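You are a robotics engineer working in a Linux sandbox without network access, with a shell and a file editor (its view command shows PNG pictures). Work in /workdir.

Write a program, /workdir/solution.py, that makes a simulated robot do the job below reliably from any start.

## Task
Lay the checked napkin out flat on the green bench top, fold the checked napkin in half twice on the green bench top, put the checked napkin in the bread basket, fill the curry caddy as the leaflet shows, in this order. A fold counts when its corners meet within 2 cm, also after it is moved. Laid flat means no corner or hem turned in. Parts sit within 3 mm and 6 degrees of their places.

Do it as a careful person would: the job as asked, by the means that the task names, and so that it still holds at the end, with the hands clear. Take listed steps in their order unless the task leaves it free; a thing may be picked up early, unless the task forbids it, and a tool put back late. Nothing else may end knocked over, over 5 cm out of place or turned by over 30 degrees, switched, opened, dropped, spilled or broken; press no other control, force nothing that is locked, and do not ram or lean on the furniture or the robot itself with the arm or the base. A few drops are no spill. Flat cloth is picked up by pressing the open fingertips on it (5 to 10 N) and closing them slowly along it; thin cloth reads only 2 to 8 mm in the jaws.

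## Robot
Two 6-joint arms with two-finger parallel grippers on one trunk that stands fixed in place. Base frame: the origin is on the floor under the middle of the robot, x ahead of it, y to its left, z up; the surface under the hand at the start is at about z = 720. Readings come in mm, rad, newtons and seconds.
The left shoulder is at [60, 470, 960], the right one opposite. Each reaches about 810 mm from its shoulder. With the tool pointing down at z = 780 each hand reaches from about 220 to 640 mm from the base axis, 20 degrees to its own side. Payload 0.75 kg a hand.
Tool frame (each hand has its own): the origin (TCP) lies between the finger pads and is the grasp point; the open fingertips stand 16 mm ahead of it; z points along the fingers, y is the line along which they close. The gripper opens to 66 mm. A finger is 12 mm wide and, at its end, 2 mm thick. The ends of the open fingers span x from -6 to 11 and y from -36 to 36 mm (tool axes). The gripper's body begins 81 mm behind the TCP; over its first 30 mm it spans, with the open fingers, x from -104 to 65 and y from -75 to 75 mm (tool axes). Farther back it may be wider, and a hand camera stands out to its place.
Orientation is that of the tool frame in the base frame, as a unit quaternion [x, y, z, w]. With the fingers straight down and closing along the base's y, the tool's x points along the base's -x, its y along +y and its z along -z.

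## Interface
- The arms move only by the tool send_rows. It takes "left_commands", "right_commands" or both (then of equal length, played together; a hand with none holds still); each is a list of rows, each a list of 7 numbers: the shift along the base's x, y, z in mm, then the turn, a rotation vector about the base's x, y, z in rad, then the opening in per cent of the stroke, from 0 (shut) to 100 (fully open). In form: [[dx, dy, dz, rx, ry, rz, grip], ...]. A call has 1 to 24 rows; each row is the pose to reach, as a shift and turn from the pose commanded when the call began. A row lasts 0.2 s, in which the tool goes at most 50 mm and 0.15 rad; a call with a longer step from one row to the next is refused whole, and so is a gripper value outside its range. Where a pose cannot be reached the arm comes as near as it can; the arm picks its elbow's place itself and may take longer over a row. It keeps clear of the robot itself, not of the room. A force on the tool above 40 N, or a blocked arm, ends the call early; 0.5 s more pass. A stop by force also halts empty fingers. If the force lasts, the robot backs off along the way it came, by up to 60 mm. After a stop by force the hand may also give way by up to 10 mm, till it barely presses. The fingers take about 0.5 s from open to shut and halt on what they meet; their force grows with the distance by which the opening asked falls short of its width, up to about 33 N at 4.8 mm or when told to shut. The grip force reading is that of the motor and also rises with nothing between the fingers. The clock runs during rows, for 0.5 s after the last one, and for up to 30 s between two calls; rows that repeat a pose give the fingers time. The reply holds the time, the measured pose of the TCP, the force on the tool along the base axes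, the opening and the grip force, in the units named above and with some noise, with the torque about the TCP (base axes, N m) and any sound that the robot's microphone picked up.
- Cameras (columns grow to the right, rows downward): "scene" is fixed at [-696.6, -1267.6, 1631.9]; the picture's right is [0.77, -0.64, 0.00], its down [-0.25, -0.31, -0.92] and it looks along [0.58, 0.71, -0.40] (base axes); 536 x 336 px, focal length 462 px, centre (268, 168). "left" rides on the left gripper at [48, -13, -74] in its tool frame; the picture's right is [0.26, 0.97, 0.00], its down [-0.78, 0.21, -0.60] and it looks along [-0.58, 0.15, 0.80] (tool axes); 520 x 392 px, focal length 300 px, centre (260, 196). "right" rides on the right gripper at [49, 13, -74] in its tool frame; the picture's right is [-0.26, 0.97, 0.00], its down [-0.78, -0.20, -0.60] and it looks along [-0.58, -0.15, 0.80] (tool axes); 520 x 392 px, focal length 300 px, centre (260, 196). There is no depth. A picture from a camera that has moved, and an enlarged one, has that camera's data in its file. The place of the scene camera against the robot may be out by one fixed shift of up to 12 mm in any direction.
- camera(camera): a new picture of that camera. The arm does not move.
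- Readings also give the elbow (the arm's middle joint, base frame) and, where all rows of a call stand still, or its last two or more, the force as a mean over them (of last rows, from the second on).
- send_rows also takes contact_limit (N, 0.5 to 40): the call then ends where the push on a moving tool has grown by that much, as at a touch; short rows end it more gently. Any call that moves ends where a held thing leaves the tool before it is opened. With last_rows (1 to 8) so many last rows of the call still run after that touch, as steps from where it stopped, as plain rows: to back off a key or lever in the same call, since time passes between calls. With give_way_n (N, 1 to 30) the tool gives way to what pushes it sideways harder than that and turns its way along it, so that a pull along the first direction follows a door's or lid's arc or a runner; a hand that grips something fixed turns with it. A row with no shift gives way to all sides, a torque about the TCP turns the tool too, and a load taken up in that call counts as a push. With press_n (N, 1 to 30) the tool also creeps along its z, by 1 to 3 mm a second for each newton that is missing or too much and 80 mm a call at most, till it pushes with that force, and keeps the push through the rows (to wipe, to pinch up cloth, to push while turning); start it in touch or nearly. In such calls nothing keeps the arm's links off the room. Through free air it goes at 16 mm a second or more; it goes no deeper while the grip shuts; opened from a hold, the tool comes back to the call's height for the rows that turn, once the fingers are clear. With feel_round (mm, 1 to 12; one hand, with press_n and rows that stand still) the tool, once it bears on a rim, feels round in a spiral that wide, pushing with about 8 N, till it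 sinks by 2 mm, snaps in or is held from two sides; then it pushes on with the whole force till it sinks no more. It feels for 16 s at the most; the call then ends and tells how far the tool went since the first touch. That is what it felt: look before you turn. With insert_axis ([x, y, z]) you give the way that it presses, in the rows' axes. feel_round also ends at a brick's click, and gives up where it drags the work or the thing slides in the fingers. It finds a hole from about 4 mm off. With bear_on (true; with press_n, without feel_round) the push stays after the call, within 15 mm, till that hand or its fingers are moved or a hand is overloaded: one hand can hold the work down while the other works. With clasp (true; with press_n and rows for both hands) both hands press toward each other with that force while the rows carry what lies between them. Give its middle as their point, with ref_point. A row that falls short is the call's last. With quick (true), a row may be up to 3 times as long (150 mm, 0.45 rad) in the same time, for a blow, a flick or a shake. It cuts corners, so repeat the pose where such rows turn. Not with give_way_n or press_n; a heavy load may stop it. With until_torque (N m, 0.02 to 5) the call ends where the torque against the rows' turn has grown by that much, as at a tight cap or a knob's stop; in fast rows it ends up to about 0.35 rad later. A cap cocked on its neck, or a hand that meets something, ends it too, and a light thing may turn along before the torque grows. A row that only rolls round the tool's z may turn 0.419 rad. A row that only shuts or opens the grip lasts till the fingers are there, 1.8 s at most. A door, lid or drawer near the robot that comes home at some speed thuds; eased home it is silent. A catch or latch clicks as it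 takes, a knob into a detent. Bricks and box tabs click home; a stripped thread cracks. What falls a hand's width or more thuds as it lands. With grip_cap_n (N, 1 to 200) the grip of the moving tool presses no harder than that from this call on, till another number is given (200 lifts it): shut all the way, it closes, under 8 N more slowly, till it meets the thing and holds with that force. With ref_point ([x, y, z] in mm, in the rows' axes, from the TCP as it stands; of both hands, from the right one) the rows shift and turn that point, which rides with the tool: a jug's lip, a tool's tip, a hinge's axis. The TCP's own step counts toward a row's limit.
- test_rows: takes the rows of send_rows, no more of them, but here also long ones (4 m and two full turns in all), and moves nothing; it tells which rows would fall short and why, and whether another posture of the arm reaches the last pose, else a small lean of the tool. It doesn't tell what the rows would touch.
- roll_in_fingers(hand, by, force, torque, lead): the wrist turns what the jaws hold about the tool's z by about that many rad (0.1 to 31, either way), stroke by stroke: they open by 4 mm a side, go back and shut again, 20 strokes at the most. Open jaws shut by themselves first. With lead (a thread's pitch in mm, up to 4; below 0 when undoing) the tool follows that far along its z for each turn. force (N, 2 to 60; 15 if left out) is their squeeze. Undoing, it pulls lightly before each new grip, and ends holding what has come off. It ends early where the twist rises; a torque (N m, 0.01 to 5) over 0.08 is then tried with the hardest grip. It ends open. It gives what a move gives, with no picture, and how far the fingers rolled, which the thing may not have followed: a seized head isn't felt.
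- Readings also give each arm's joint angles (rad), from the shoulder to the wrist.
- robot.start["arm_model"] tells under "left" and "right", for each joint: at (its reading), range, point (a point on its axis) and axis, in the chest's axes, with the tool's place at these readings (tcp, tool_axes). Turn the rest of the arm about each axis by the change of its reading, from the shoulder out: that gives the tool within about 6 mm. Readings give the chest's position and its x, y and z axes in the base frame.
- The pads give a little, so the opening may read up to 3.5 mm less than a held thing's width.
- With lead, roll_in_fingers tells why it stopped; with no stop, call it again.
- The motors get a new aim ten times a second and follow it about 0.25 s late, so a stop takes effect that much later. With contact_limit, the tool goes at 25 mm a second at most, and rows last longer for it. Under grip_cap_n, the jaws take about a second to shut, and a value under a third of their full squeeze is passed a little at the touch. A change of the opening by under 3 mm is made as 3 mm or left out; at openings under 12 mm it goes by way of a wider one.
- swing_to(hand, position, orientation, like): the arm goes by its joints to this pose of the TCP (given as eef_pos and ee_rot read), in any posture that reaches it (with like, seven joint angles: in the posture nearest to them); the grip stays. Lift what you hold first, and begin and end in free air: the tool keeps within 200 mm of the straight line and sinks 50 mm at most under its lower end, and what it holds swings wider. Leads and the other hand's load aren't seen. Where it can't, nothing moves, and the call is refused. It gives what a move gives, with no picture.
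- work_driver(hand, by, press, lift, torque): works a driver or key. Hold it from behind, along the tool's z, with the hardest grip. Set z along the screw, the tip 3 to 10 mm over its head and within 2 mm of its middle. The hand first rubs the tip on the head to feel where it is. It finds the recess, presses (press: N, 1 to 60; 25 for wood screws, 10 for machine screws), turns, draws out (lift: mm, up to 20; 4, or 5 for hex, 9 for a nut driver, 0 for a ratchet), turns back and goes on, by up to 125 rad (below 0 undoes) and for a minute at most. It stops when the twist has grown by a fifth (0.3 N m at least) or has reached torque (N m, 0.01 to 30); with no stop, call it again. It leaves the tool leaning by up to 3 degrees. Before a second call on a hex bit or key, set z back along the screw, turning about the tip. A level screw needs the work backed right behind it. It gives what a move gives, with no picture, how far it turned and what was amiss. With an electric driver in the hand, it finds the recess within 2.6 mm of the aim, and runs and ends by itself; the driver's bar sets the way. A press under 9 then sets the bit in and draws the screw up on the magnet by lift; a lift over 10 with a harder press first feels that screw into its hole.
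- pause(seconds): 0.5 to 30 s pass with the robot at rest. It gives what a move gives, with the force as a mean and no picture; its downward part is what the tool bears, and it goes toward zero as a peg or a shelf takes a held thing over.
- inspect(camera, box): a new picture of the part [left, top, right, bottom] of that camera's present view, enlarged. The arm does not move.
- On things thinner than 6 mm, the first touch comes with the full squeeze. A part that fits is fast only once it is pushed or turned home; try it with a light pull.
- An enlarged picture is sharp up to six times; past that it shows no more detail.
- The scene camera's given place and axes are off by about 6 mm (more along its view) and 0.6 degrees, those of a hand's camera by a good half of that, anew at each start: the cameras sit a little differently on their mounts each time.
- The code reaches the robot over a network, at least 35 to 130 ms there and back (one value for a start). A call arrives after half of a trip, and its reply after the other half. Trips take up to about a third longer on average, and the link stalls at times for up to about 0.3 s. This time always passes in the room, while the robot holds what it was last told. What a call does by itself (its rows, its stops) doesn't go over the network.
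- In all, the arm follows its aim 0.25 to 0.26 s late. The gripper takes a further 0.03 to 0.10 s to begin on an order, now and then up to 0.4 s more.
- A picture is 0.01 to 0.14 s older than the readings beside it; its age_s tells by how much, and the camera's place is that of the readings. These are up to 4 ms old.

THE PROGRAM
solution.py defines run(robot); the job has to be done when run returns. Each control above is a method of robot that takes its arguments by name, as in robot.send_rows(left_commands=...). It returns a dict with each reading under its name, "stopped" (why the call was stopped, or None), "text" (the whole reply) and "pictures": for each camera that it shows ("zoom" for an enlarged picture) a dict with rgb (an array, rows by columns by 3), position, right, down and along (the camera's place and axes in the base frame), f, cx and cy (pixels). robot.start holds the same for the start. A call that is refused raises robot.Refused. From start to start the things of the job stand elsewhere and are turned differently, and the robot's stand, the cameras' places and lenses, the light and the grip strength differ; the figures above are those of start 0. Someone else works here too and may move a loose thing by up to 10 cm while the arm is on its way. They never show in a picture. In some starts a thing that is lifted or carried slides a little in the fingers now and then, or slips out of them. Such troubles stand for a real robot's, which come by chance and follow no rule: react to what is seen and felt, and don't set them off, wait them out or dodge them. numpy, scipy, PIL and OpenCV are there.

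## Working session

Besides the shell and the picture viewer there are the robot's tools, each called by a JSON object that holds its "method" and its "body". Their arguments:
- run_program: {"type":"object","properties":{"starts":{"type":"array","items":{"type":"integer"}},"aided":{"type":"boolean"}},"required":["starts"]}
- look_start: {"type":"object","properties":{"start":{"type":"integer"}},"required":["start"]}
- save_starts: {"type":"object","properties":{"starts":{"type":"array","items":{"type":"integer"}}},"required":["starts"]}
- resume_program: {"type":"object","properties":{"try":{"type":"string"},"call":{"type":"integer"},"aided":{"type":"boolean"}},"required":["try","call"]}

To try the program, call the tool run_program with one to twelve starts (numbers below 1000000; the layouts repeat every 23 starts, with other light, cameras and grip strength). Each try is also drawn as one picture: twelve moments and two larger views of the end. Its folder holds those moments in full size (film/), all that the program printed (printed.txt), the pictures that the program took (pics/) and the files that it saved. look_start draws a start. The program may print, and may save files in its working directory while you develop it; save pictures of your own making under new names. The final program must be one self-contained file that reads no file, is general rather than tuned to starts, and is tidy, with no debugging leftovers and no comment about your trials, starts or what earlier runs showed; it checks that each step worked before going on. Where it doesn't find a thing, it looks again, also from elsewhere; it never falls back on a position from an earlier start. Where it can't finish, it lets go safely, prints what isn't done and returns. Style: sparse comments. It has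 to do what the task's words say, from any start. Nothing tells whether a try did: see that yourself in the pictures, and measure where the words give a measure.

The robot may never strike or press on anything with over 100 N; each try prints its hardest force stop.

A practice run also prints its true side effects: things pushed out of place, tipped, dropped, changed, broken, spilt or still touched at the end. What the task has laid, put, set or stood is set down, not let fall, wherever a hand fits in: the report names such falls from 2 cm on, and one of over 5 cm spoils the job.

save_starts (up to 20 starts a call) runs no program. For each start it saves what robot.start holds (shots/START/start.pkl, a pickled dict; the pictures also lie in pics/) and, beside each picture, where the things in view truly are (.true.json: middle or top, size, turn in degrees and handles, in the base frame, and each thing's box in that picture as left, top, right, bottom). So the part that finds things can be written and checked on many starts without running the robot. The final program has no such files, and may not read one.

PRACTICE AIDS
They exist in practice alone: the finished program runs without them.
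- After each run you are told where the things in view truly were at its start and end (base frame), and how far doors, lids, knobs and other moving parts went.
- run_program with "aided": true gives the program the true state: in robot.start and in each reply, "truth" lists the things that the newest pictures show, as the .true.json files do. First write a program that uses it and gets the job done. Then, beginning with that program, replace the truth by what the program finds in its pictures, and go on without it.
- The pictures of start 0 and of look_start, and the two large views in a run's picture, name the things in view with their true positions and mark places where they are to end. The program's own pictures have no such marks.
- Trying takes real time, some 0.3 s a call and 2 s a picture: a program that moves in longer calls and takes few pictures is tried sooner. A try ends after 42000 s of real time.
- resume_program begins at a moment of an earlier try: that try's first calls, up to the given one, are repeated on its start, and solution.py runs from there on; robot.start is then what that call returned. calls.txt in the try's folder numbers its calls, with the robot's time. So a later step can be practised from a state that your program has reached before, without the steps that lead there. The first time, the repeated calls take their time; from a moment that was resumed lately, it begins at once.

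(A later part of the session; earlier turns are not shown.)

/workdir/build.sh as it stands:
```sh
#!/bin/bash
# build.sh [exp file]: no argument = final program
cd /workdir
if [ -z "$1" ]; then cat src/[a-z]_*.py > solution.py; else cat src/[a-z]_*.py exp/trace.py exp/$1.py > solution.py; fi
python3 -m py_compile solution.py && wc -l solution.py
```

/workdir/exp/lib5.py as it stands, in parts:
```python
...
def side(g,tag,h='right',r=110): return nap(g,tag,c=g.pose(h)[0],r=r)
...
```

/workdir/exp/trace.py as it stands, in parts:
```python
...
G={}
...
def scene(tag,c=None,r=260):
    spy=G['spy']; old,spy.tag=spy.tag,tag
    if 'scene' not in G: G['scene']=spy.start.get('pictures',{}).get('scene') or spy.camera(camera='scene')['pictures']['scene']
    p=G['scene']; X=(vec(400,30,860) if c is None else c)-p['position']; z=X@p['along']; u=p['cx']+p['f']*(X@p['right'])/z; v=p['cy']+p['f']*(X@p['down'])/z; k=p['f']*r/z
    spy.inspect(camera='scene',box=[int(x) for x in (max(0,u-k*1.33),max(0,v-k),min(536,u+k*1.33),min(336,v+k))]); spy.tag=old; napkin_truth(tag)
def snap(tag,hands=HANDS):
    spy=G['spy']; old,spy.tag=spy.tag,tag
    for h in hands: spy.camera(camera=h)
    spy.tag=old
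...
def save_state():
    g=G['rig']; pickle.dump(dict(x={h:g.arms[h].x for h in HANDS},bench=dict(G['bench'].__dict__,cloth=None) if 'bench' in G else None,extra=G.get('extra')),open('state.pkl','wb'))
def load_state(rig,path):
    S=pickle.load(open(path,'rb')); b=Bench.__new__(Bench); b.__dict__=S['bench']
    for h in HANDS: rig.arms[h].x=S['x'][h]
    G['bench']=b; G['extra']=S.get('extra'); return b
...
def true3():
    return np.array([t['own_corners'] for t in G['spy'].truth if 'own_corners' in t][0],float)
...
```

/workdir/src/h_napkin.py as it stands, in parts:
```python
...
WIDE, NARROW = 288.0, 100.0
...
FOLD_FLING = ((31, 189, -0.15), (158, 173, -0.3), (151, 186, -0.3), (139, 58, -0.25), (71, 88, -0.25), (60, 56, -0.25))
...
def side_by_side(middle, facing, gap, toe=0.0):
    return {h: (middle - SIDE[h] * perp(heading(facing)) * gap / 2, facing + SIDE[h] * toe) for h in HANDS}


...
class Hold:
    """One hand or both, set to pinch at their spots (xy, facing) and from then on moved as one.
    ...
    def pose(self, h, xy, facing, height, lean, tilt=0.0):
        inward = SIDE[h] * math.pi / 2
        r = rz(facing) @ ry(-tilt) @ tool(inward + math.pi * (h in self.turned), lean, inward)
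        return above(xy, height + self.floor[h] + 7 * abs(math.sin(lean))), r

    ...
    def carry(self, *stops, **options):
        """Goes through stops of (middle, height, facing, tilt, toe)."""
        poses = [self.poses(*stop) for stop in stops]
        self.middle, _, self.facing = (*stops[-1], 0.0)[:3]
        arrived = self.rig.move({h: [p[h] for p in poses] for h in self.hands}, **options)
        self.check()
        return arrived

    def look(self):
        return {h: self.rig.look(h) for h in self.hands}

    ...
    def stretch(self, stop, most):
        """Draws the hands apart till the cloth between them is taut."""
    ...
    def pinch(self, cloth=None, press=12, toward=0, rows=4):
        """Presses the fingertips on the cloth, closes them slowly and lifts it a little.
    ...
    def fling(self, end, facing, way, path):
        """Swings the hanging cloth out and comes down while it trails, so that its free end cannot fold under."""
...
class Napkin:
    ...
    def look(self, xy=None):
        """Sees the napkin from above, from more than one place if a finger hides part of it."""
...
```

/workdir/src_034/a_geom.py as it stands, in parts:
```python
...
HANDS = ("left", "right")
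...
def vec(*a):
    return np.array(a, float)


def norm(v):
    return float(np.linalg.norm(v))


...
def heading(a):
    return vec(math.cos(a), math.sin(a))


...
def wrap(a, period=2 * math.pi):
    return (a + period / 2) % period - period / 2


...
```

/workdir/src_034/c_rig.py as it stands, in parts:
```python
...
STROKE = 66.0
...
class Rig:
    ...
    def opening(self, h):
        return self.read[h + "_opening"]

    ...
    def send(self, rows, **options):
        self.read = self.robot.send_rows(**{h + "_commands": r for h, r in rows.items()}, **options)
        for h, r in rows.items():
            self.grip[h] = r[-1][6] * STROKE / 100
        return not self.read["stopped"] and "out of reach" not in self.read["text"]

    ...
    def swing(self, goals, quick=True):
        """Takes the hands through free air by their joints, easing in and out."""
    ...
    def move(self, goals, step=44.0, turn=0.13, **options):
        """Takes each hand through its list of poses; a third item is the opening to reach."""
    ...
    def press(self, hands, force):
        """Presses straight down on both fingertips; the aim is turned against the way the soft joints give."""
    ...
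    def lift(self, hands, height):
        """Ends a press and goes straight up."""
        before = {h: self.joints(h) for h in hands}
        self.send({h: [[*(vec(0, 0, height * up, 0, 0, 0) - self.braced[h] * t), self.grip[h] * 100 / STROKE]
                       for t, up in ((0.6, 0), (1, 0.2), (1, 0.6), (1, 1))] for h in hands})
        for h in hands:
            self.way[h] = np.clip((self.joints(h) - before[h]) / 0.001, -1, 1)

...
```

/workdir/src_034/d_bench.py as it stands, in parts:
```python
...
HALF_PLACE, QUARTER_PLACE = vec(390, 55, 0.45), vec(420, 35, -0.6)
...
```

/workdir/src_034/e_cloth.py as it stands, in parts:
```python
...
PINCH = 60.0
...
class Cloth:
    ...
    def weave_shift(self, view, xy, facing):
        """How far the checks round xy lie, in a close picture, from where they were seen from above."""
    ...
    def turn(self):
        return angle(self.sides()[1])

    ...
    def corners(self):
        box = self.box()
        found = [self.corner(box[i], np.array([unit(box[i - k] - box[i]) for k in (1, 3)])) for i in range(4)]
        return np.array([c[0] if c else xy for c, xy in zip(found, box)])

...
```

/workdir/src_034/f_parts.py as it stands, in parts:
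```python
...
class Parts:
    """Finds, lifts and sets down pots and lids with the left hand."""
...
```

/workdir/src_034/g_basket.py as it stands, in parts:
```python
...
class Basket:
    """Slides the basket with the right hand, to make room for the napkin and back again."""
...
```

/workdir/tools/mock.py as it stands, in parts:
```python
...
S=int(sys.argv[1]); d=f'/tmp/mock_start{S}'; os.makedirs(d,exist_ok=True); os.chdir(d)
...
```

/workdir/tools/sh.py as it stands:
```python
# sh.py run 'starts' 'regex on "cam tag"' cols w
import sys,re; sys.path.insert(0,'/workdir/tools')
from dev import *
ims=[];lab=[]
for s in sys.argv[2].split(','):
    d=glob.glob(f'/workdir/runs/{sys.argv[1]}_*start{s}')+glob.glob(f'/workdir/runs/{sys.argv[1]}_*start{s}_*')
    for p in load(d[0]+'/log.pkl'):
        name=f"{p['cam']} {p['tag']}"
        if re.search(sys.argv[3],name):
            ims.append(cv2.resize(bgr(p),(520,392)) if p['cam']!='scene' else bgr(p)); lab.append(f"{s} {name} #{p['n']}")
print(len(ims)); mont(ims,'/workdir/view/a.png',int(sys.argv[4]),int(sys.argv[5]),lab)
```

View /workdir/view/a.png

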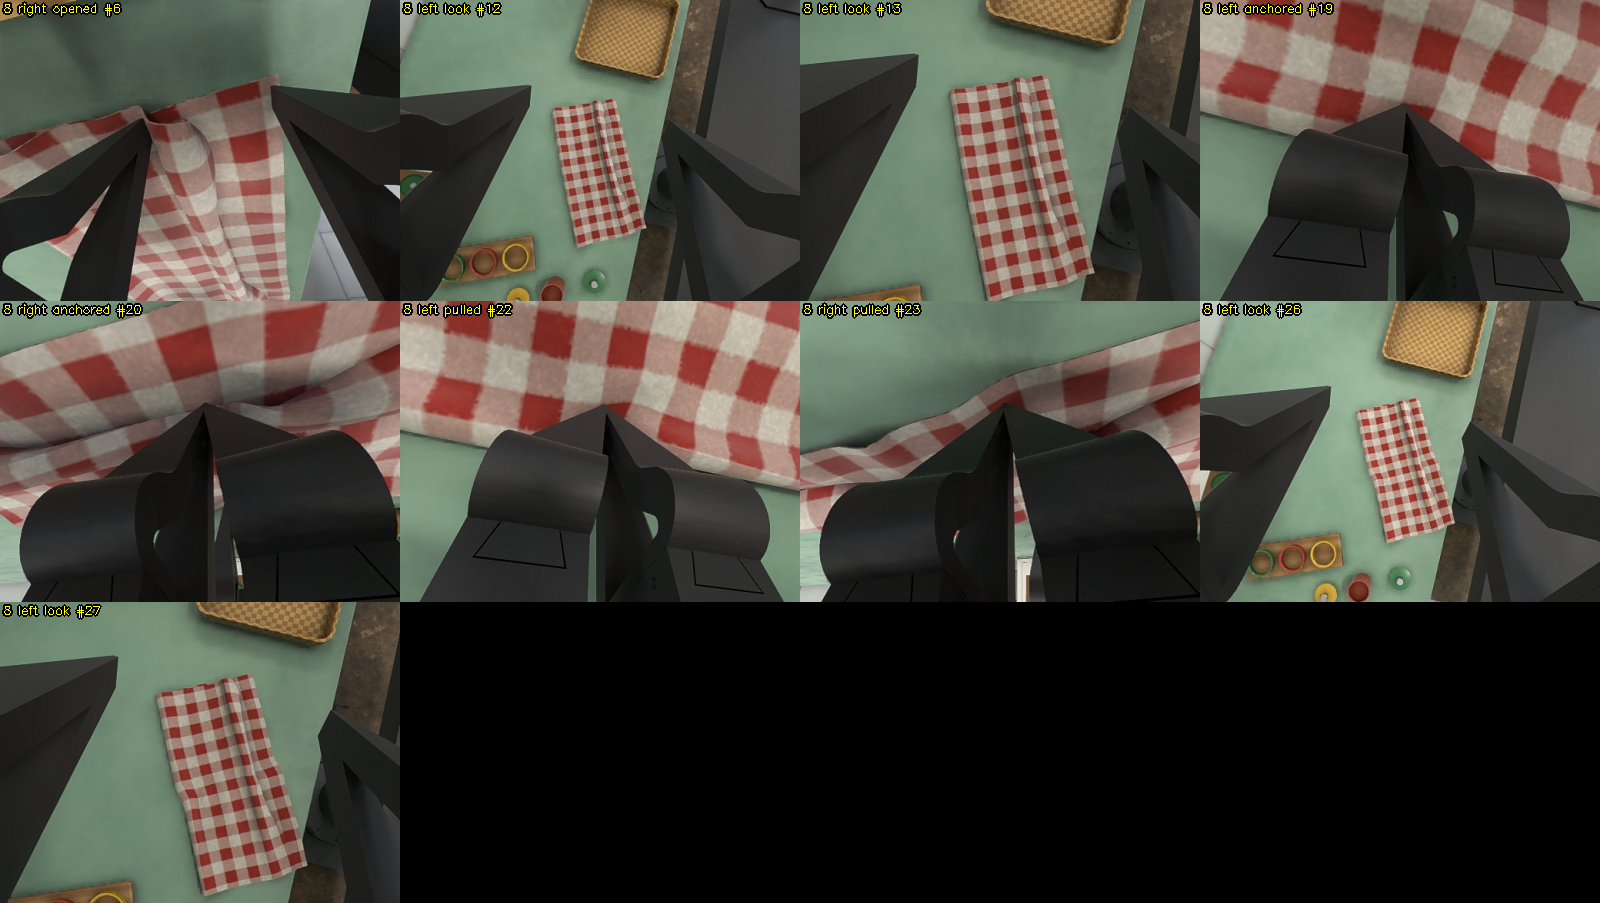

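```bash
cd /workdir
cat > exp/t13.py <<'E'
def pairs(tag):
    C=true3(); i=min(((0,1),(2,3)),((0,3),(1,2)),key=lambda q:sum(norm(C[a]-C[b]) for a,b in q))
    print('PAIRS',tag,*[f'{(C[a]-vec(0,0,720)).astype(int)} d{(C[b]-C[a]).astype(int)} {norm(C[a]-C[b]):.0f} |' for a,b in i])
def peek(tag,pic=False):
    if pic: scene(tag,vec(420,20,760),200)
    else: snap(tag,['right'])
    pairs(tag)
def body(rig):
    spy=G['spy']
    bench=load_state(rig,'/workdir/runs/031_start8/state.pkl')
    parts=Parts(rig,bench); basket=Basket(rig,bench); nap=Napkin(rig,bench,parts,basket)
    cloth=nap.look()
    facing = wrap(cloth.turn(), math.pi / 2); start=cloth.corners().mean(0)
    hold = Hold(rig, side_by_side(start, facing, WIDE))
    hold.pinch(cloth)
    end=vec(505,20); u=vec(1,0)
    hold.carry((start,110,facing),(start,190,facing),step=30)
    hold.stretch((start,190,facing),300); pairs('hang'); print('BASE',spy.n)
    G['extra']=dict(hold={k:v for k,v in hold.__dict__.items() if k!='rig'}); save_state()
    for k in range(4):
        if k: hold.carry((end-30*u,110),(end-31*u,189),step=36)
        hold.fling(end,0.,1,FOLD_FLING); pairs('flung')
        if k%2==0:
            hold.carry(*[(end-u*d,z,0,t) for d,z,t in ((45,42,-.3),(20,26,-.35),(0,12,-.4))],step=20); peek('low',True)
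        hold.carry(*[(end-u*d,z,0,t) for d,z,t in ((70,100,0),(45,68,.2),(22,36,.3),(0,12,.3))],step=18); peek('relow',True)
E
./build.sh t13 && FLAT=1 python3 tools/mock.py 0 2>&1 | tail -3; tail -4 /tmp/mock_start0/log.txt | cut -c1-200
```

```text
1850 solution.py
mock time 52.300000000000004
PAIRS flung [ 590 -128    1] d[-321    7    0] 321 | [270 207   1] d[314 -18   0] 315 |
NAP relow #50 [[590, -128, 1], [269, -121, 1], [270, 207, 1], [584, 189, 1]] 0.27 top 60.0 sides [321, 328, 314, 317] diag 463 441
PAIRS relow [ 590 -128    1] d[-321    7    0] 321 | [270 207   1] d[314 -18   0] 315 |
END t=52 real 2
```

{"method": "resume_program", "body": {"try": "031_start8", "call": 126, "aided": true}}

```text
start 8: the program ran to its end; ended at 243 s after 54 calls; force stops 0; side effects: roti napkin is still touched; picture: runs/039_start8/film.png
truly, at the start (base frame, mm): checked napkin middle [462.0, 57.0, 739.0], its own corners [[354.0, 78.0, 721.0], [396.0, -33.0, 725.0], [544.0, -14.0, 721.0], [531.0, 199.0, 721.0]], 28% lying open; green bench top top [590.0, 63.0, 720.0], turned -90.0 degrees; roti basket top [385.0, -232.0, 724.0], turned -89.0 degrees; curry caddy middle [571.0, 323.0, 732.0], turned 23.0 degrees; yellow dhal pot middle [394.0, 492.0, 741.0], turned 61.0 degrees; red curry pot middle [409.0, 266.0, 741.0], turned -93.0 degrees; red pot lid middle [306.0, 451.0, 732.0], turned 118.0 degrees; green chutney pot middle [590.0, 476.0, 741.0], turned -163.0 degrees; green pot lid middle [320.0, 309.0, 732.0], turned 76.0 degrees; bread basket middle [385.0, -232.0, 737.0], turned -89.0 degrees
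truly, at the end (base frame, mm): checked napkin middle [444.0, 19.0, 724.0], its own corners [[357.0, -142.0, 721.0], [388.0, -154.0, 721.0], [374.0, 182.0, 721.0], [372.0, 191.0, 721.0]], 44% lying open; green bench top top [590.0, 63.0, 720.0], turned -90.0 degrees; roti basket top [385.0, -306.0, 724.0], turned -91.0 degrees; curry caddy middle [571.0, 323.0, 732.0], turned 23.0 degrees; yellow dhal pot middle [394.0, 492.0, 741.0], turned 61.0 degrees; red curry pot middle [404.0, 343.0, 741.0], turned -83.0 degrees; red pot lid middle [306.0, 451.0, 732.0], turned 118.0 degrees; green chutney pot middle [590.0, 476.0, 741.0], turned -163.0 degrees; green pot lid middle [320.0, 309.0, 732.0], turned 76.0 degrees; bread basket middle [385.0, -306.0, 737.0], turned -91.0 degrees; leaflet middle [811.0, 355.0, 853.0], turned -88.0 degrees
```

```bash
cd /workdir && ls runs | tail -1 && grep -vE "^NAP (flung|low|relow)" runs/039_start8/log.txt | cut -c1-200; python3 tools/sh.py 039 '8' 'scene' 4 480
```

```text
039_start8
 look #0-6 t=175 () -> Cloth(1.01)
NAP look #6 [[241, -148, 2], [574, -148, 4], [579, 177, 1], [245, 187, 1]] 0.99 top 8.0 sides [333, 325, 334, 335] diag 468 469
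     seen [[244, -147], [581, -152], [583, 183], [245, 191]] box [338.3 340.6] lengths [334.3 336.5 338.3 338.4] bite 8.6 D [325, 333, 334, 335, 468, 469]
  weave_shift #10-10 t=181 (_ [414.6 162.8] -0.01) -> [-0.9  0.2]
  weave_shift #11-11 t=181 (_ [ 412.4 -125.1] -0.01) -> [-1.7 -5.7]
    touch l [415.3 161.1   3.3] F[ 4.6 -2.9 11. ] o59.6 r [ 409.9 -129.4    1.1] F[ 3.8  3.3 10.6] o59.6
     spots {left:([414.6 162.8] -0.01) right:([ 412.4 -125.1] -0.01)} leans {left:-0.00 right:-0.00} floor {left:2.30 right:-0.14}
    up l [410.7 163.1  38.3] F[ 1.8 -1.4 -1.8] o2.0 r [ 406.2 -131.1   33.6] F[ 1.8  2.5 -2.5] o2.0
NAP up #18 [[263, -147, 1], [520, -157, 4], [548, 175, 1], [268, 186, 1]] 0.81 top 52.0 sides [257, 333, 280, 333] diag 430 425
     gap 296
NAP hang #23 [[398, -150, 42], [405, -150, 60], [413, 176, 39], [407, 184, 40]] 0.08 top 206.0 sides [19, 326, 10, 334] diag 326 334
PAIRS hang [ 398 -150   42] d[ 7  0 18] 19 | [413 176  39] d[-6  8  1] 10 |
BASE 23
    flung l [443.8 168.1  58.9] F[-4.5  1.2  0.6] o2.0 r [ 442.7 -129.5   59.3] F[-5.7 -2.   1.2] o2.0
PAIRS flung [ 327 -146    2] d[27 -9 -1] 28 | [329 177   1] d[-3 10  0] 10 |
PAIRS low [ 354 -149    1] d[25 -9  0] 27 | [351 178   1] d[-2  9  0] 9 |
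PAIRS relow [ 357 -140    1] d[ 33 -11   0] 35 | [372 185   1] d[-3  8  1] 9 |
    flung l [443.5 170.   60.4] F[-5.1  0.4  0.3] o2.0 r [ 440.6 -127.2   58.8] F[-5.1 -1.2  0.6] o2.0
PAIRS flung [ 323 -142    3] d[30 -8 -2] 31 | [332 181   1] d[-3 10  0] 10 |
PAIRS relow [ 356 -143    1] d[33 -9  0] 34 | [373 184   1] d[-4  7  1] 8 |
    flung l [442.7 168.4  60.2] F[-5.   1.7  0.4] o2.0 r [ 442.3 -129.1   53. ] F[-5.7 -1.5  0.5] o2.0
PAIRS flung [ 320 -141    3] d[28 -9 -2] 29 | [330 181   1] d[-1 10  0] 10 |
PAIRS low [ 357 -148    2] d[26 -8 -1] 27 | [351 176   1] d[-1 10  0] 10 |
PAIRS relow [ 357 -141    1] d[ 34 -10   0] 35 | [375 184   1] d[-2  9  0] 9 |
    flung l [442.7 169.5  58.7] F[-5.   1.7  0.8] o2.0 r [ 442.9 -126.8   56.2] F[-5.5 -2.7  0.3] o2.0
PAIRS flung [ 324 -141    1] d[ 31 -11   0] 33 | [330 180   1] d[ 0 11  0] 11 |
PAIRS relow [ 357 -142    1] d[ 31 -12   0] 33 | [374 182   1] d[-2  9  0] 9 |
END t=243 real 1070
8
```

View /workdir/view/a.png

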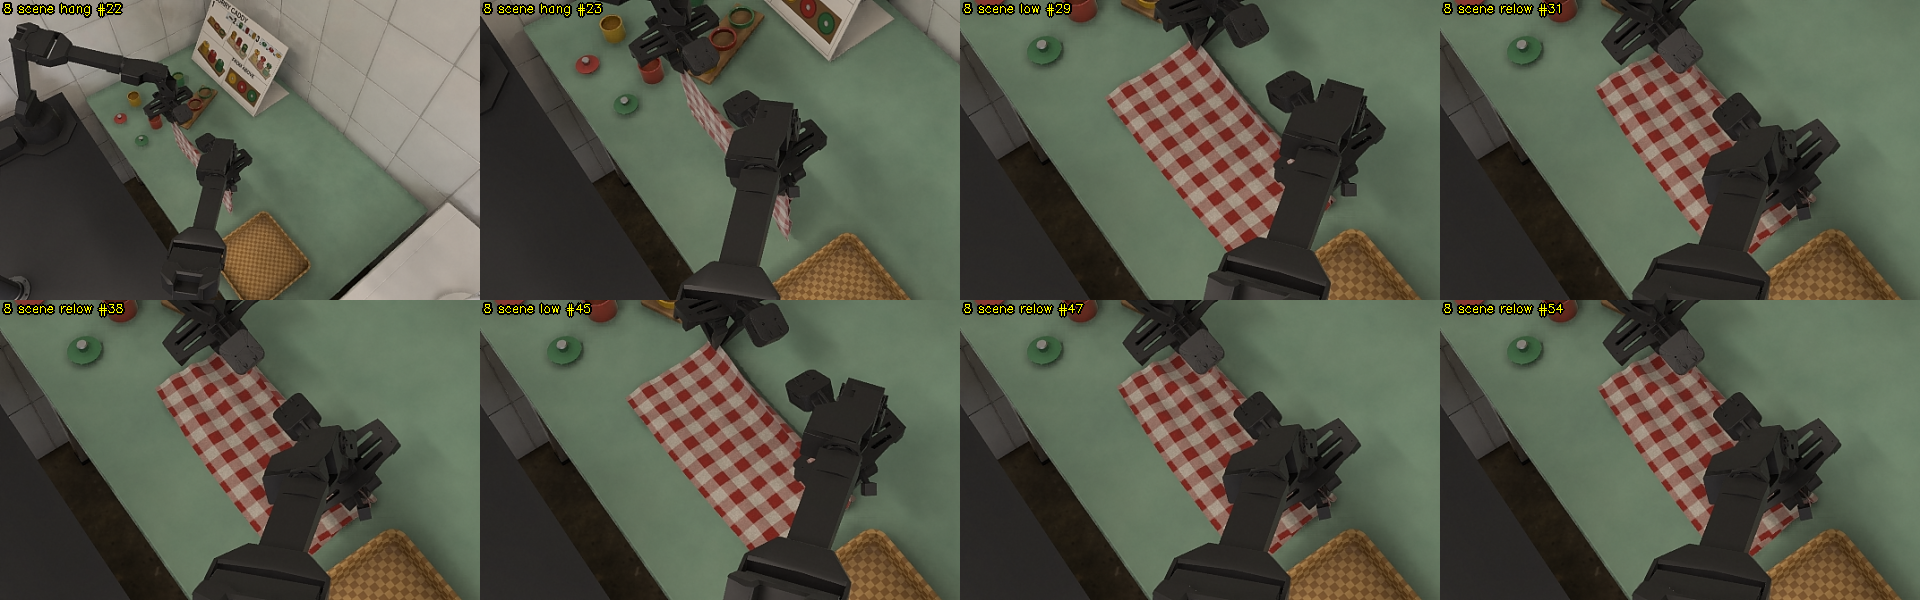

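```bash
cd /workdir
cat > exp/t14.py <<'E'
def corners_now():
    C=true3(); c=C[:,:2].mean(0)
    return np.array([min(C,key=lambda p:norm(p[:2]-c-165*vec(a,b))) for b in (1,-1) for a in (-1,1)])
def body(rig):
    spy=G['spy']
    bench=load_state(rig,'/workdir/runs/031_start8/state.pkl')
    parts=Parts(rig,bench); basket=Basket(rig,bench); nap=Napkin(rig,bench,parts,basket)
    cloth=nap.look()
    facing = wrap(cloth.turn(), math.pi / 2); start=cloth.corners().mean(0)
    hold = Hold(rig, side_by_side(start, facing, WIDE)); u=heading(facing)
    def at(h,xy,z,w): return (*hold.pose(h,xy,facing,z,hold.leans[h]),w)
    rig.swing({h:at(h,hold.spots[h][0],110,60) for h in HANDS})
    for k,(mode,off) in enumerate((('up',0),('up',4),('old',0),('up',-4),('old',-4),('up',0),('old',4),('up',0))):
        rig.move({h:[at(h,hold.spots[h][0],z,60) for z in ((60,35) if not k else (35,))] for h in HANDS})
        spy.tag='aim%d'%k
        spots={h:hold.spots[h][0]+cloth.weave_shift(rig.look(h),hold.spots[h][0],facing)+off*u for h in HANDS}; A=corners_now(); spy.tag=''
        rig.move({h:[at(h,spots[h],z,60) for z in (26,17,8,4)] for h in HANDS})
        rig.press(HANDS,12); t0={h:rig.pose(h)[0] for h in HANDS}; M=[rig.read[h+'_moment'][1] for h in HANDS]
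        if mode=='old':
            rig.send({h:[[0,0,0,0,0,0,w*100/STROKE] for w in (48.5,37,25.5,14,0)] for h in HANDS},grip_cap_n=200)
            snap('shut%d'%k); S=corners_now(); t1={h:rig.pose(h)[0] for h in HANDS}; rig.lift(HANDS,36)
        else:
            rig.send({h:[[*(vec(0,0,z,0,0,0)-rig.braced[h]*t),w*100/STROKE] for w,t,z in ((49,0,0),(38,0,0),(27,0,0),(27,0.6,0),(27,1,5),(27,1,11),(14,1,11),(0,1,11))] for h in HANDS},grip_cap_n=200)
            snap('shut%d'%k); S=corners_now(); t1={h:rig.pose(h)[0] for h in HANDS}
            rig.send({h:[[0,0,z,0,0,0,0] for z in (12,25)] for h in HANDS})
        snap('up%d'%k); B=corners_now()
        print('CYCLE',k,mode,off,'My',M,'jaws',[rig.opening(h) for h in HANDS])
        for i,h in enumerate(HANDS):
            t=rig.pose(h)[0]; n,f=2*i,2*i+1
            print(f'   CY {h[0]} side {A[f,0]-A[n,0]:.0f} aim {t0[h][0]-(A[n,0]+A[f,0])/2:.1f} lat {abs(t0[h][1]-(A[n,1]+A[f,1])/2):.0f} | shut rise {t1[h][2]-t0[h][2]:.1f} dx {t1[h][0]-t0[h][0]:.1f} near {S[n,0]-A[n,0]:.0f} far {A[f,0]-S[f,0]:.0f} | up z {t[2]-720:.0f} dx {t[0]-t0[h][0]:.1f} near {B[n,0]-A[n,0]:.0f} far {A[f,0]-B[f,0]:.0f} mismatch {(t[0]-B[n,0])-(B[f,0]-t[0]):.0f}')
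        rig.move({h:[at(h,spots[h],z,0) for z in (16,4)] for h in HANDS},step=20)
        rig.press(HANDS,10)
        rig.send({h:[[0,0,0,0,0,0,w*100/STROKE] for w in (14,27,40,53,66)] for h in HANDS})
        rig.lift(HANDS,48)
E
./build.sh t14 && FLAT=1 python3 tools/mock.py 0 2>&1 | tail -3; tail -4 /tmp/mock_start0/log.txt | cut -c1-200
```

```text
1859 solution.py
mock time 103.89999999999999
   CY l side 314 aim -33.3 lat 25 | shut rise 24.7 dx 8.1 near 0 far 0 | up z 52 dx 7.8 near 0 far 0 mismatch -51
   CY r side 321 aim -8.8 lat 3 | shut rise 28.1 dx 8.6 near 0 far 0 | up z 51 dx 8.9 near 0 far 0 mismatch 0
    touch l [402.9 181.1   2.6] F[0 0 0] o2.0 r [ 412.7 -116.3   -2.3] F[0 0 0] o2.0
END t=104 real 4
```

{"method": "resume_program", "body": {"try": "031_start8", "call": 126, "aided": true}}

```text
start 8: the program ran to its end; ended at 340 s after 128 calls; force stops 0; side effects: none; picture: runs/040_start8/film.png
truly, at the start (base frame, mm): checked napkin middle [462.0, 57.0, 739.0], its own corners [[354.0, 78.0, 721.0], [396.0, -33.0, 725.0], [544.0, -14.0, 721.0], [531.0, 199.0, 721.0]], 28% lying open; green bench top top [590.0, 63.0, 720.0], turned -90.0 degrees; roti basket top [385.0, -232.0, 724.0], turned -89.0 degrees; curry caddy middle [571.0, 323.0, 732.0], turned 23.0 degrees; yellow dhal pot middle [394.0, 492.0, 741.0], turned 61.0 degrees; red curry pot middle [409.0, 266.0, 741.0], turned -93.0 degrees; red pot lid middle [306.0, 451.0, 732.0], turned 118.0 degrees; green chutney pot middle [590.0, 476.0, 741.0], turned -163.0 degrees; green pot lid middle [320.0, 309.0, 732.0], turned 76.0 degrees; bread basket middle [385.0, -232.0, 737.0], turned -89.0 degrees
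truly, at the end (base frame, mm): checked napkin middle [389.0, 6.0, 722.0], its own corners [[260.0, -167.0, 722.0], [523.0, -163.0, 723.0], [556.0, 167.0, 721.0], [228.0, 165.0, 720.0]], 90% lying open; green bench top top [590.0, 63.0, 720.0], turned -90.0 degrees; roti basket top [385.0, -306.0, 724.0], turned -91.0 degrees; curry caddy middle [571.0, 323.0, 732.0], turned 23.0 degrees; yellow dhal pot middle [394.0, 492.0, 741.0], turned 61.0 degrees; red curry pot middle [404.0, 343.0, 741.0], turned -83.0 degrees; red pot lid middle [306.0, 451.0, 732.0], turned 118.0 degrees; green chutney pot middle [590.0, 476.0, 741.0], turned -163.0 degrees; green pot lid middle [320.0, 309.0, 732.0], turned 76.0 degrees; bread basket middle [385.0, -306.0, 737.0], turned -91.0 degrees; leaflet middle [811.0, 355.0, 853.0], turned -88.0 degrees
```

```bash
cd /workdir && ls runs | tail -1 && grep -E "CY|weave|!|END|Error" runs/040_start8/log.txt | cut -c1-200; python3 tools/sh.py 040 '8' 'shut' 4 400
```

```text
040_start8
 weave_shift #10-10 t=181 (_ [414.6 162.4] -0.01) -> [-0.8 -0.1]
 weave_shift #11-11 t=181 (_ [ 412.4 -125.6] -0.01) -> [-1.5 -5.8]
CYCLE 0 up 0 My [-0.39, -0.1] jaws [2.0, 1.8]
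   CY l side 334 aim 1.3 lat 18 | shut rise 4.4 dx -3.4 near 13 far 24 | up z 34 dx -2.2 near 19 far 28 mismatch 7
   CY r side 333 aim 5.4 lat 14 | shut rise 4.9 dx -1.1 near 17 far 17 | up z 29 dx -1.6 near 21 far 24 mismatch 11
 weave_shift #25-25 t=198 (_ [414.6 162.4] -0.01) -> [ 7.7 -2.6]
 weave_shift #26-26 t=198 (_ [ 412.4 -125.6] -0.01) -> [-1.4 -2.4]
CYCLE 1 up 4 My [-0.31, 0.25] jaws [2.0, 1.8]
   CY l side 307 aim 18.4 lat 26 | shut rise 5.5 dx -3.1 near 18 far -3 | up z 31 dx -3.5 near 22 far -2 mismatch 6
   CY r side 321 aim 6.7 lat 20 | shut rise 4.4 dx -4.7 near 8 far 18 | up z 28 dx -4.3 near 14 far 22 mismatch 13
 weave_shift #40-40 t=216 (_ [414.6 162.4] -0.01) -> [-0.9 -1.6]
 weave_shift #41-41 t=216 (_ [ 412.4 -125.6] -0.01) -> [-4.7 -6.1]
CYCLE 2 old 0 My [0.47, 0.03] jaws [2.0, 2.0]
   CY l side 326 aim 3.4 lat 22 | shut rise -0.3 dx -3.4 near 12 far 23 | up z 32 dx -4.1 near 19 far 26 mismatch 6
   CY r side 315 aim 2.4 lat 20 | shut rise 0.0 dx 0.3 near 58 far 31 | up z 27 dx -3.6 near 52 far 40 mismatch -14
 weave_shift #55-55 t=237 (_ [414.6 162.4] -0.01) -> [11.1 -2.5]
 weave_shift #56-56 t=237 (_ [ 412.4 -125.6] -0.01) -> [-16.5  -6. ]
CYCLE 3 up -4 My [-0.36, 0.19] jaws [2.0, 2.1]
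   CY l side 311 aim 6.0 lat 17 | shut rise 4.9 dx -1.8 near 11 far 7 | up z 31 dx -2.0 near 15 far 11 mismatch 4
   CY r side 273 aim -23.3 lat 27 | shut rise 5.0 dx -3.3 near -10 far 27 | up z 27 dx -3.4 near -10 far 30 mismatch -13
 weave_shift #70-70 t=254 (_ [414.6 162.4] -0.01) -> [-6.6 -3.7]
 weave_shift #71-71 t=254 (_ [ 412.4 -125.6] -0.01) -> [-12.8  -7.5]
CYCLE 4 old -4 My [0.3, 0.2] jaws [2.0, 2.0]
   CY l side 328 aim -2.1 lat 14 | shut rise -0.3 dx -3.3 near 23 far 31 | up z 34 dx -4.1 near 32 far 32 mismatch -12
   CY r side 273 aim -5.8 lat 29 | shut rise 0.2 dx -1.2 near -1 far 17 | up z 31 dx -3.8 near 3 far 17 mismatch -5
 weave_shift #85-85 t=272 (_ [414.6 162.4] -0.01) -> [ 3.4 -3.2]
 weave_shift #86-86 t=272 (_ [ 412.4 -125.6] -0.01) -> [-10.1  -8.7]
CYCLE 5 up 0 My [-0.39, 0.08] jaws [2.0, 2.1]
   CY l side 329 aim 2.1 lat 13 | shut rise 6.3 dx -2.2 near 16 far 18 | up z 32 dx -3.4 near 18 far 25 mismatch 5
   CY r side 281 aim -2.4 lat 27 | shut rise 5.3 dx -2.5 near -1 far 23 | up z 31 dx -1.1 near 5 far 26 mismatch 14
 weave_shift #100-100 t=293 (_ [414.6 162.4] -0.01) -> [-7.3 -2.6]
 weave_shift #101-101 t=293 (_ [ 412.4 -125.6] -0.01) -> [10.  -6.4]
CYCLE 6 old 4 My [0.32, 0.2] jaws [2.0, 2.2]
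   CY l side 323 aim 5.0 lat 14 | shut rise -0.1 dx -0.6 near 19 far 27 | up z 32 dx -1.9 near 18 far 36 mismatch 24
   CY r side 265 aim 29.8 lat 26 | shut rise 0.0 dx -0.4 near 10 far 29 | up z 27 dx -3.5 near 17 far 40 mismatch 76
 weave_shift #115-115 t=319 (_ [414.6 162.4] -0.01) -> [-8.4 -5.4]
 weave_shift #116-116 t=319 (_ [ 412.4 -125.6] -0.01) -> [-9.8 -3.9]
CYCLE 7 up 0 My [0.15, 0.32] jaws [2.0, 2.0]
   CY l side 328 aim 2.9 lat 10 | shut rise 6.2 dx -3.3 near 15 far 19 | up z 33 dx -3.9 near 18 far 25 mismatch 5
   CY r side 236 aim 3.2 lat 37 | shut rise 4.4 dx -3.3 near -11 far -5 | up z 27 dx -4.0 near -13 far 2 mismatch 13
END t=340 real 2235
16
```

View /workdir/view/a.png

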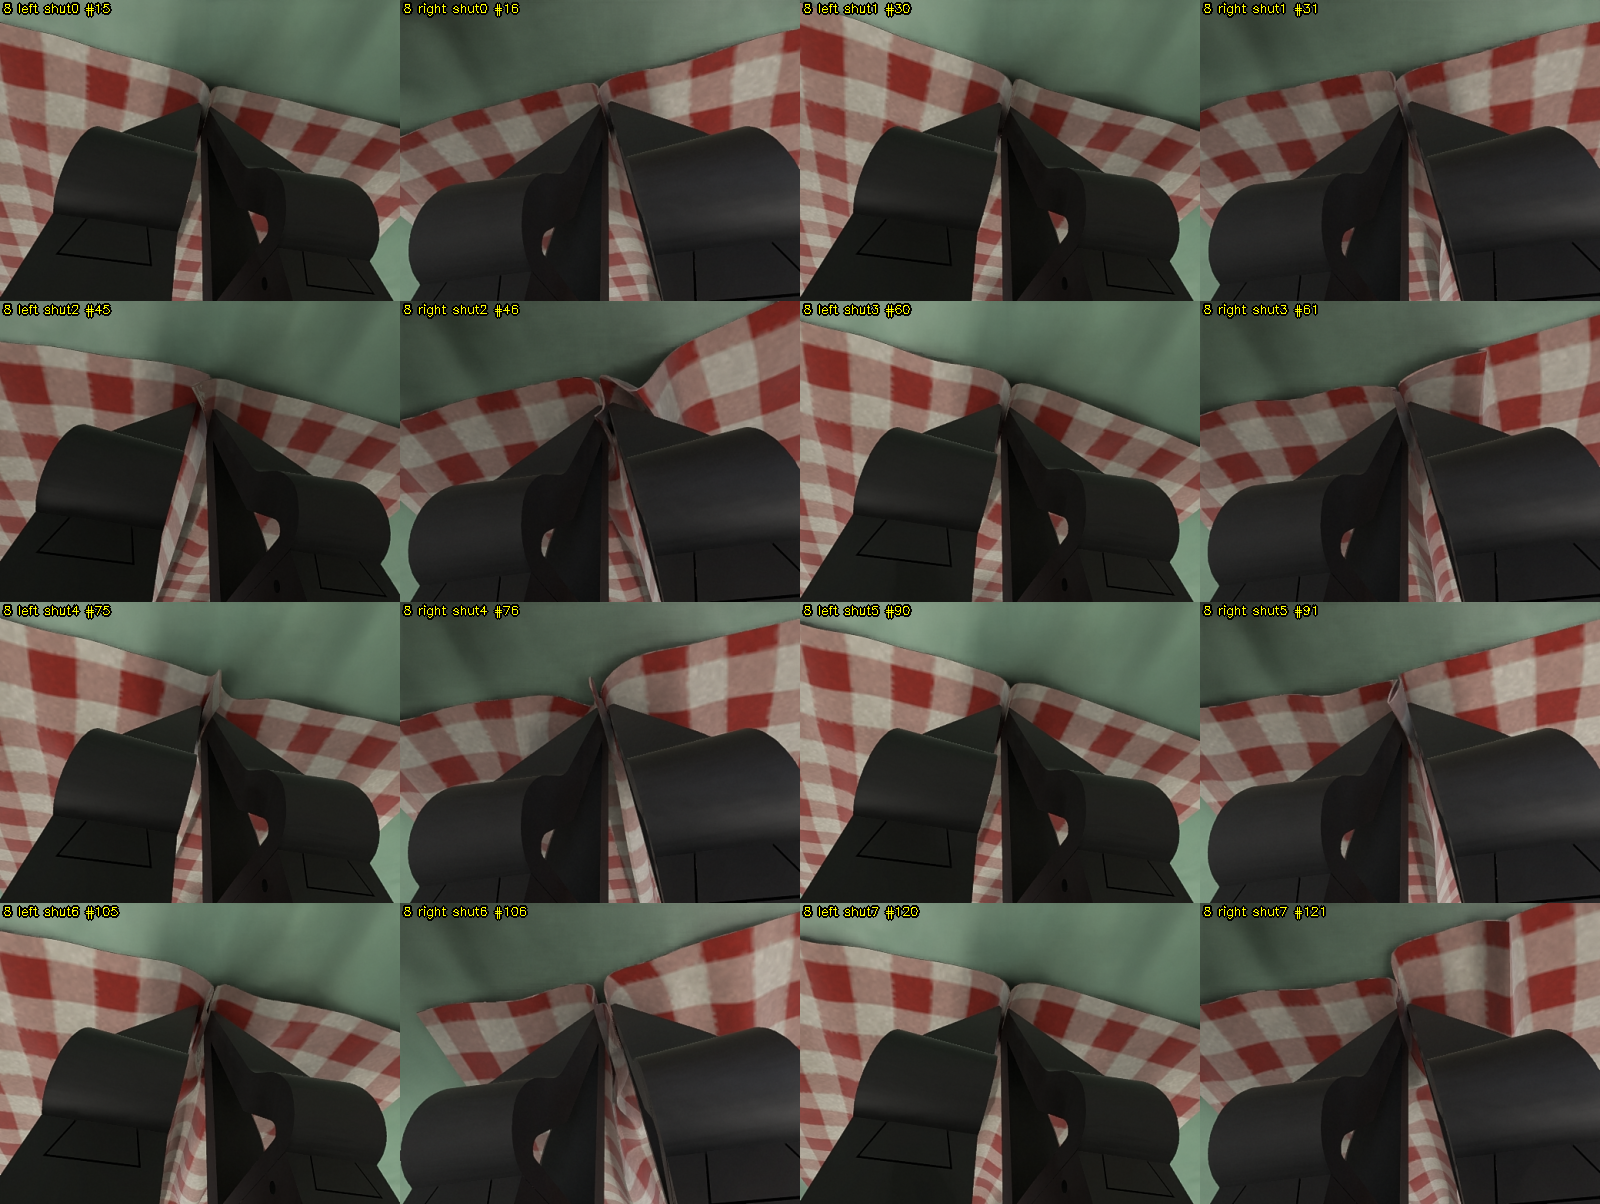

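```bash
cd /workdir
cat tools/ov.py; W=150 N=12 python3 tools/ov.py 034 '5,12,13,14,15,16'
```

```text
# ov.py RUN 'starts' [first look index] : rectified overhead looks, one row per start (up = +x, left = +y)
import sys,re; sys.path.insert(0,'/workdir/tools')
from dev import *
W=int(os.environ.get('W',190)); R=215
def rectified(views,c,W,R=R):
    g=np.dstack(np.meshgrid(np.linspace(c[0]+R,c[0]-R,2*W),np.linspace(c[1]+R,c[1]-R,2*W),indexing='ij')); out=np.zeros((2*W,2*W,3),np.uint8)
    for v,p in views[::-1]:
        uv=v.pixels(g,2); ok=(uv[...,0]>0)&(uv[...,0]<519)&(uv[...,1]>0)&(uv[...,1]<391); out[ok]=sample(bgr(p),uv)[ok]
    return cv2.resize(out,(W,W),interpolation=cv2.INTER_AREA)
def pairs(d):
    arms,b=run_state(d); L=load(d+'/log.pkl'); out=[]; last=-9
    for p,q in zip(L,L[1:]):
        if p['cam']=='left' and p['tag'].endswith('look') and p['f']<310 and q['f']>310 and q['cam']=='left':
            if q['n']-last>4:
                w=View(arms['left'],p); z=View(arms['left'],q,w.tint); T=[t for t in q['truth'] or [] if 'own_corners' in t]
                out.append(([(z,q),(w,p)],T[0] if T else None,q['n']))
            last=q['n']
    return out
if __name__=='__main__':
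  rows=[]
  for s in sys.argv[2].split(','):
    d=glob.glob(f'/workdir/runs/{sys.argv[1]}_*start{s}')[0]; log=open(d+'/log.txt').read().split('\n'); ims=[]
    ev=[(int(re.search(r'#\d+-(\d+)',l)[1]),l.split()[0]+('+' if l.split('->')[0].strip().endswith(' 1.00)') else '-' if '-1.00)' in l else '')) for l in log if re.match(r' \w+ #',l) and not l.startswith(' look')]
    for views,T,n in pairs(d):
        if T is None or T['lies_open']<float(os.environ.get('MIN',.0)): continue
        c=vec(410,20) if not os.environ.get('CEN') else np.array(T['centre'][:2]); im=rectified(views,c,W,int(os.environ.get('R',R))); r=int(os.environ.get('R',R))
        for k in T['own_corners']: cv2.circle(im,(int((c[1]+r-k[1])/2/r*W),int((c[0]+r-k[0])/2/r*W)),2,(255,0,0),-1)
        e=[x for m,x in ev if m<n]
        cv2.putText(im,f"{s} #{n} {T['lies_open']} {e[-1][:9] if e else ''}",(2,11),0,.4,(0,255,255),1); ims.append(im)
    rows.append(ims)
  n=int(os.environ.get('N',max(map(len,rows))))
  rows=[r[i:i+n] for r in rows for i in range(0,len(r),n)]
  cv2.imwrite('/workdir/view/a.png',np.vstack([np.hstack(r+[np.zeros((W,W,3),np.uint8)]*(n-len(r))) for r in rows]))
```

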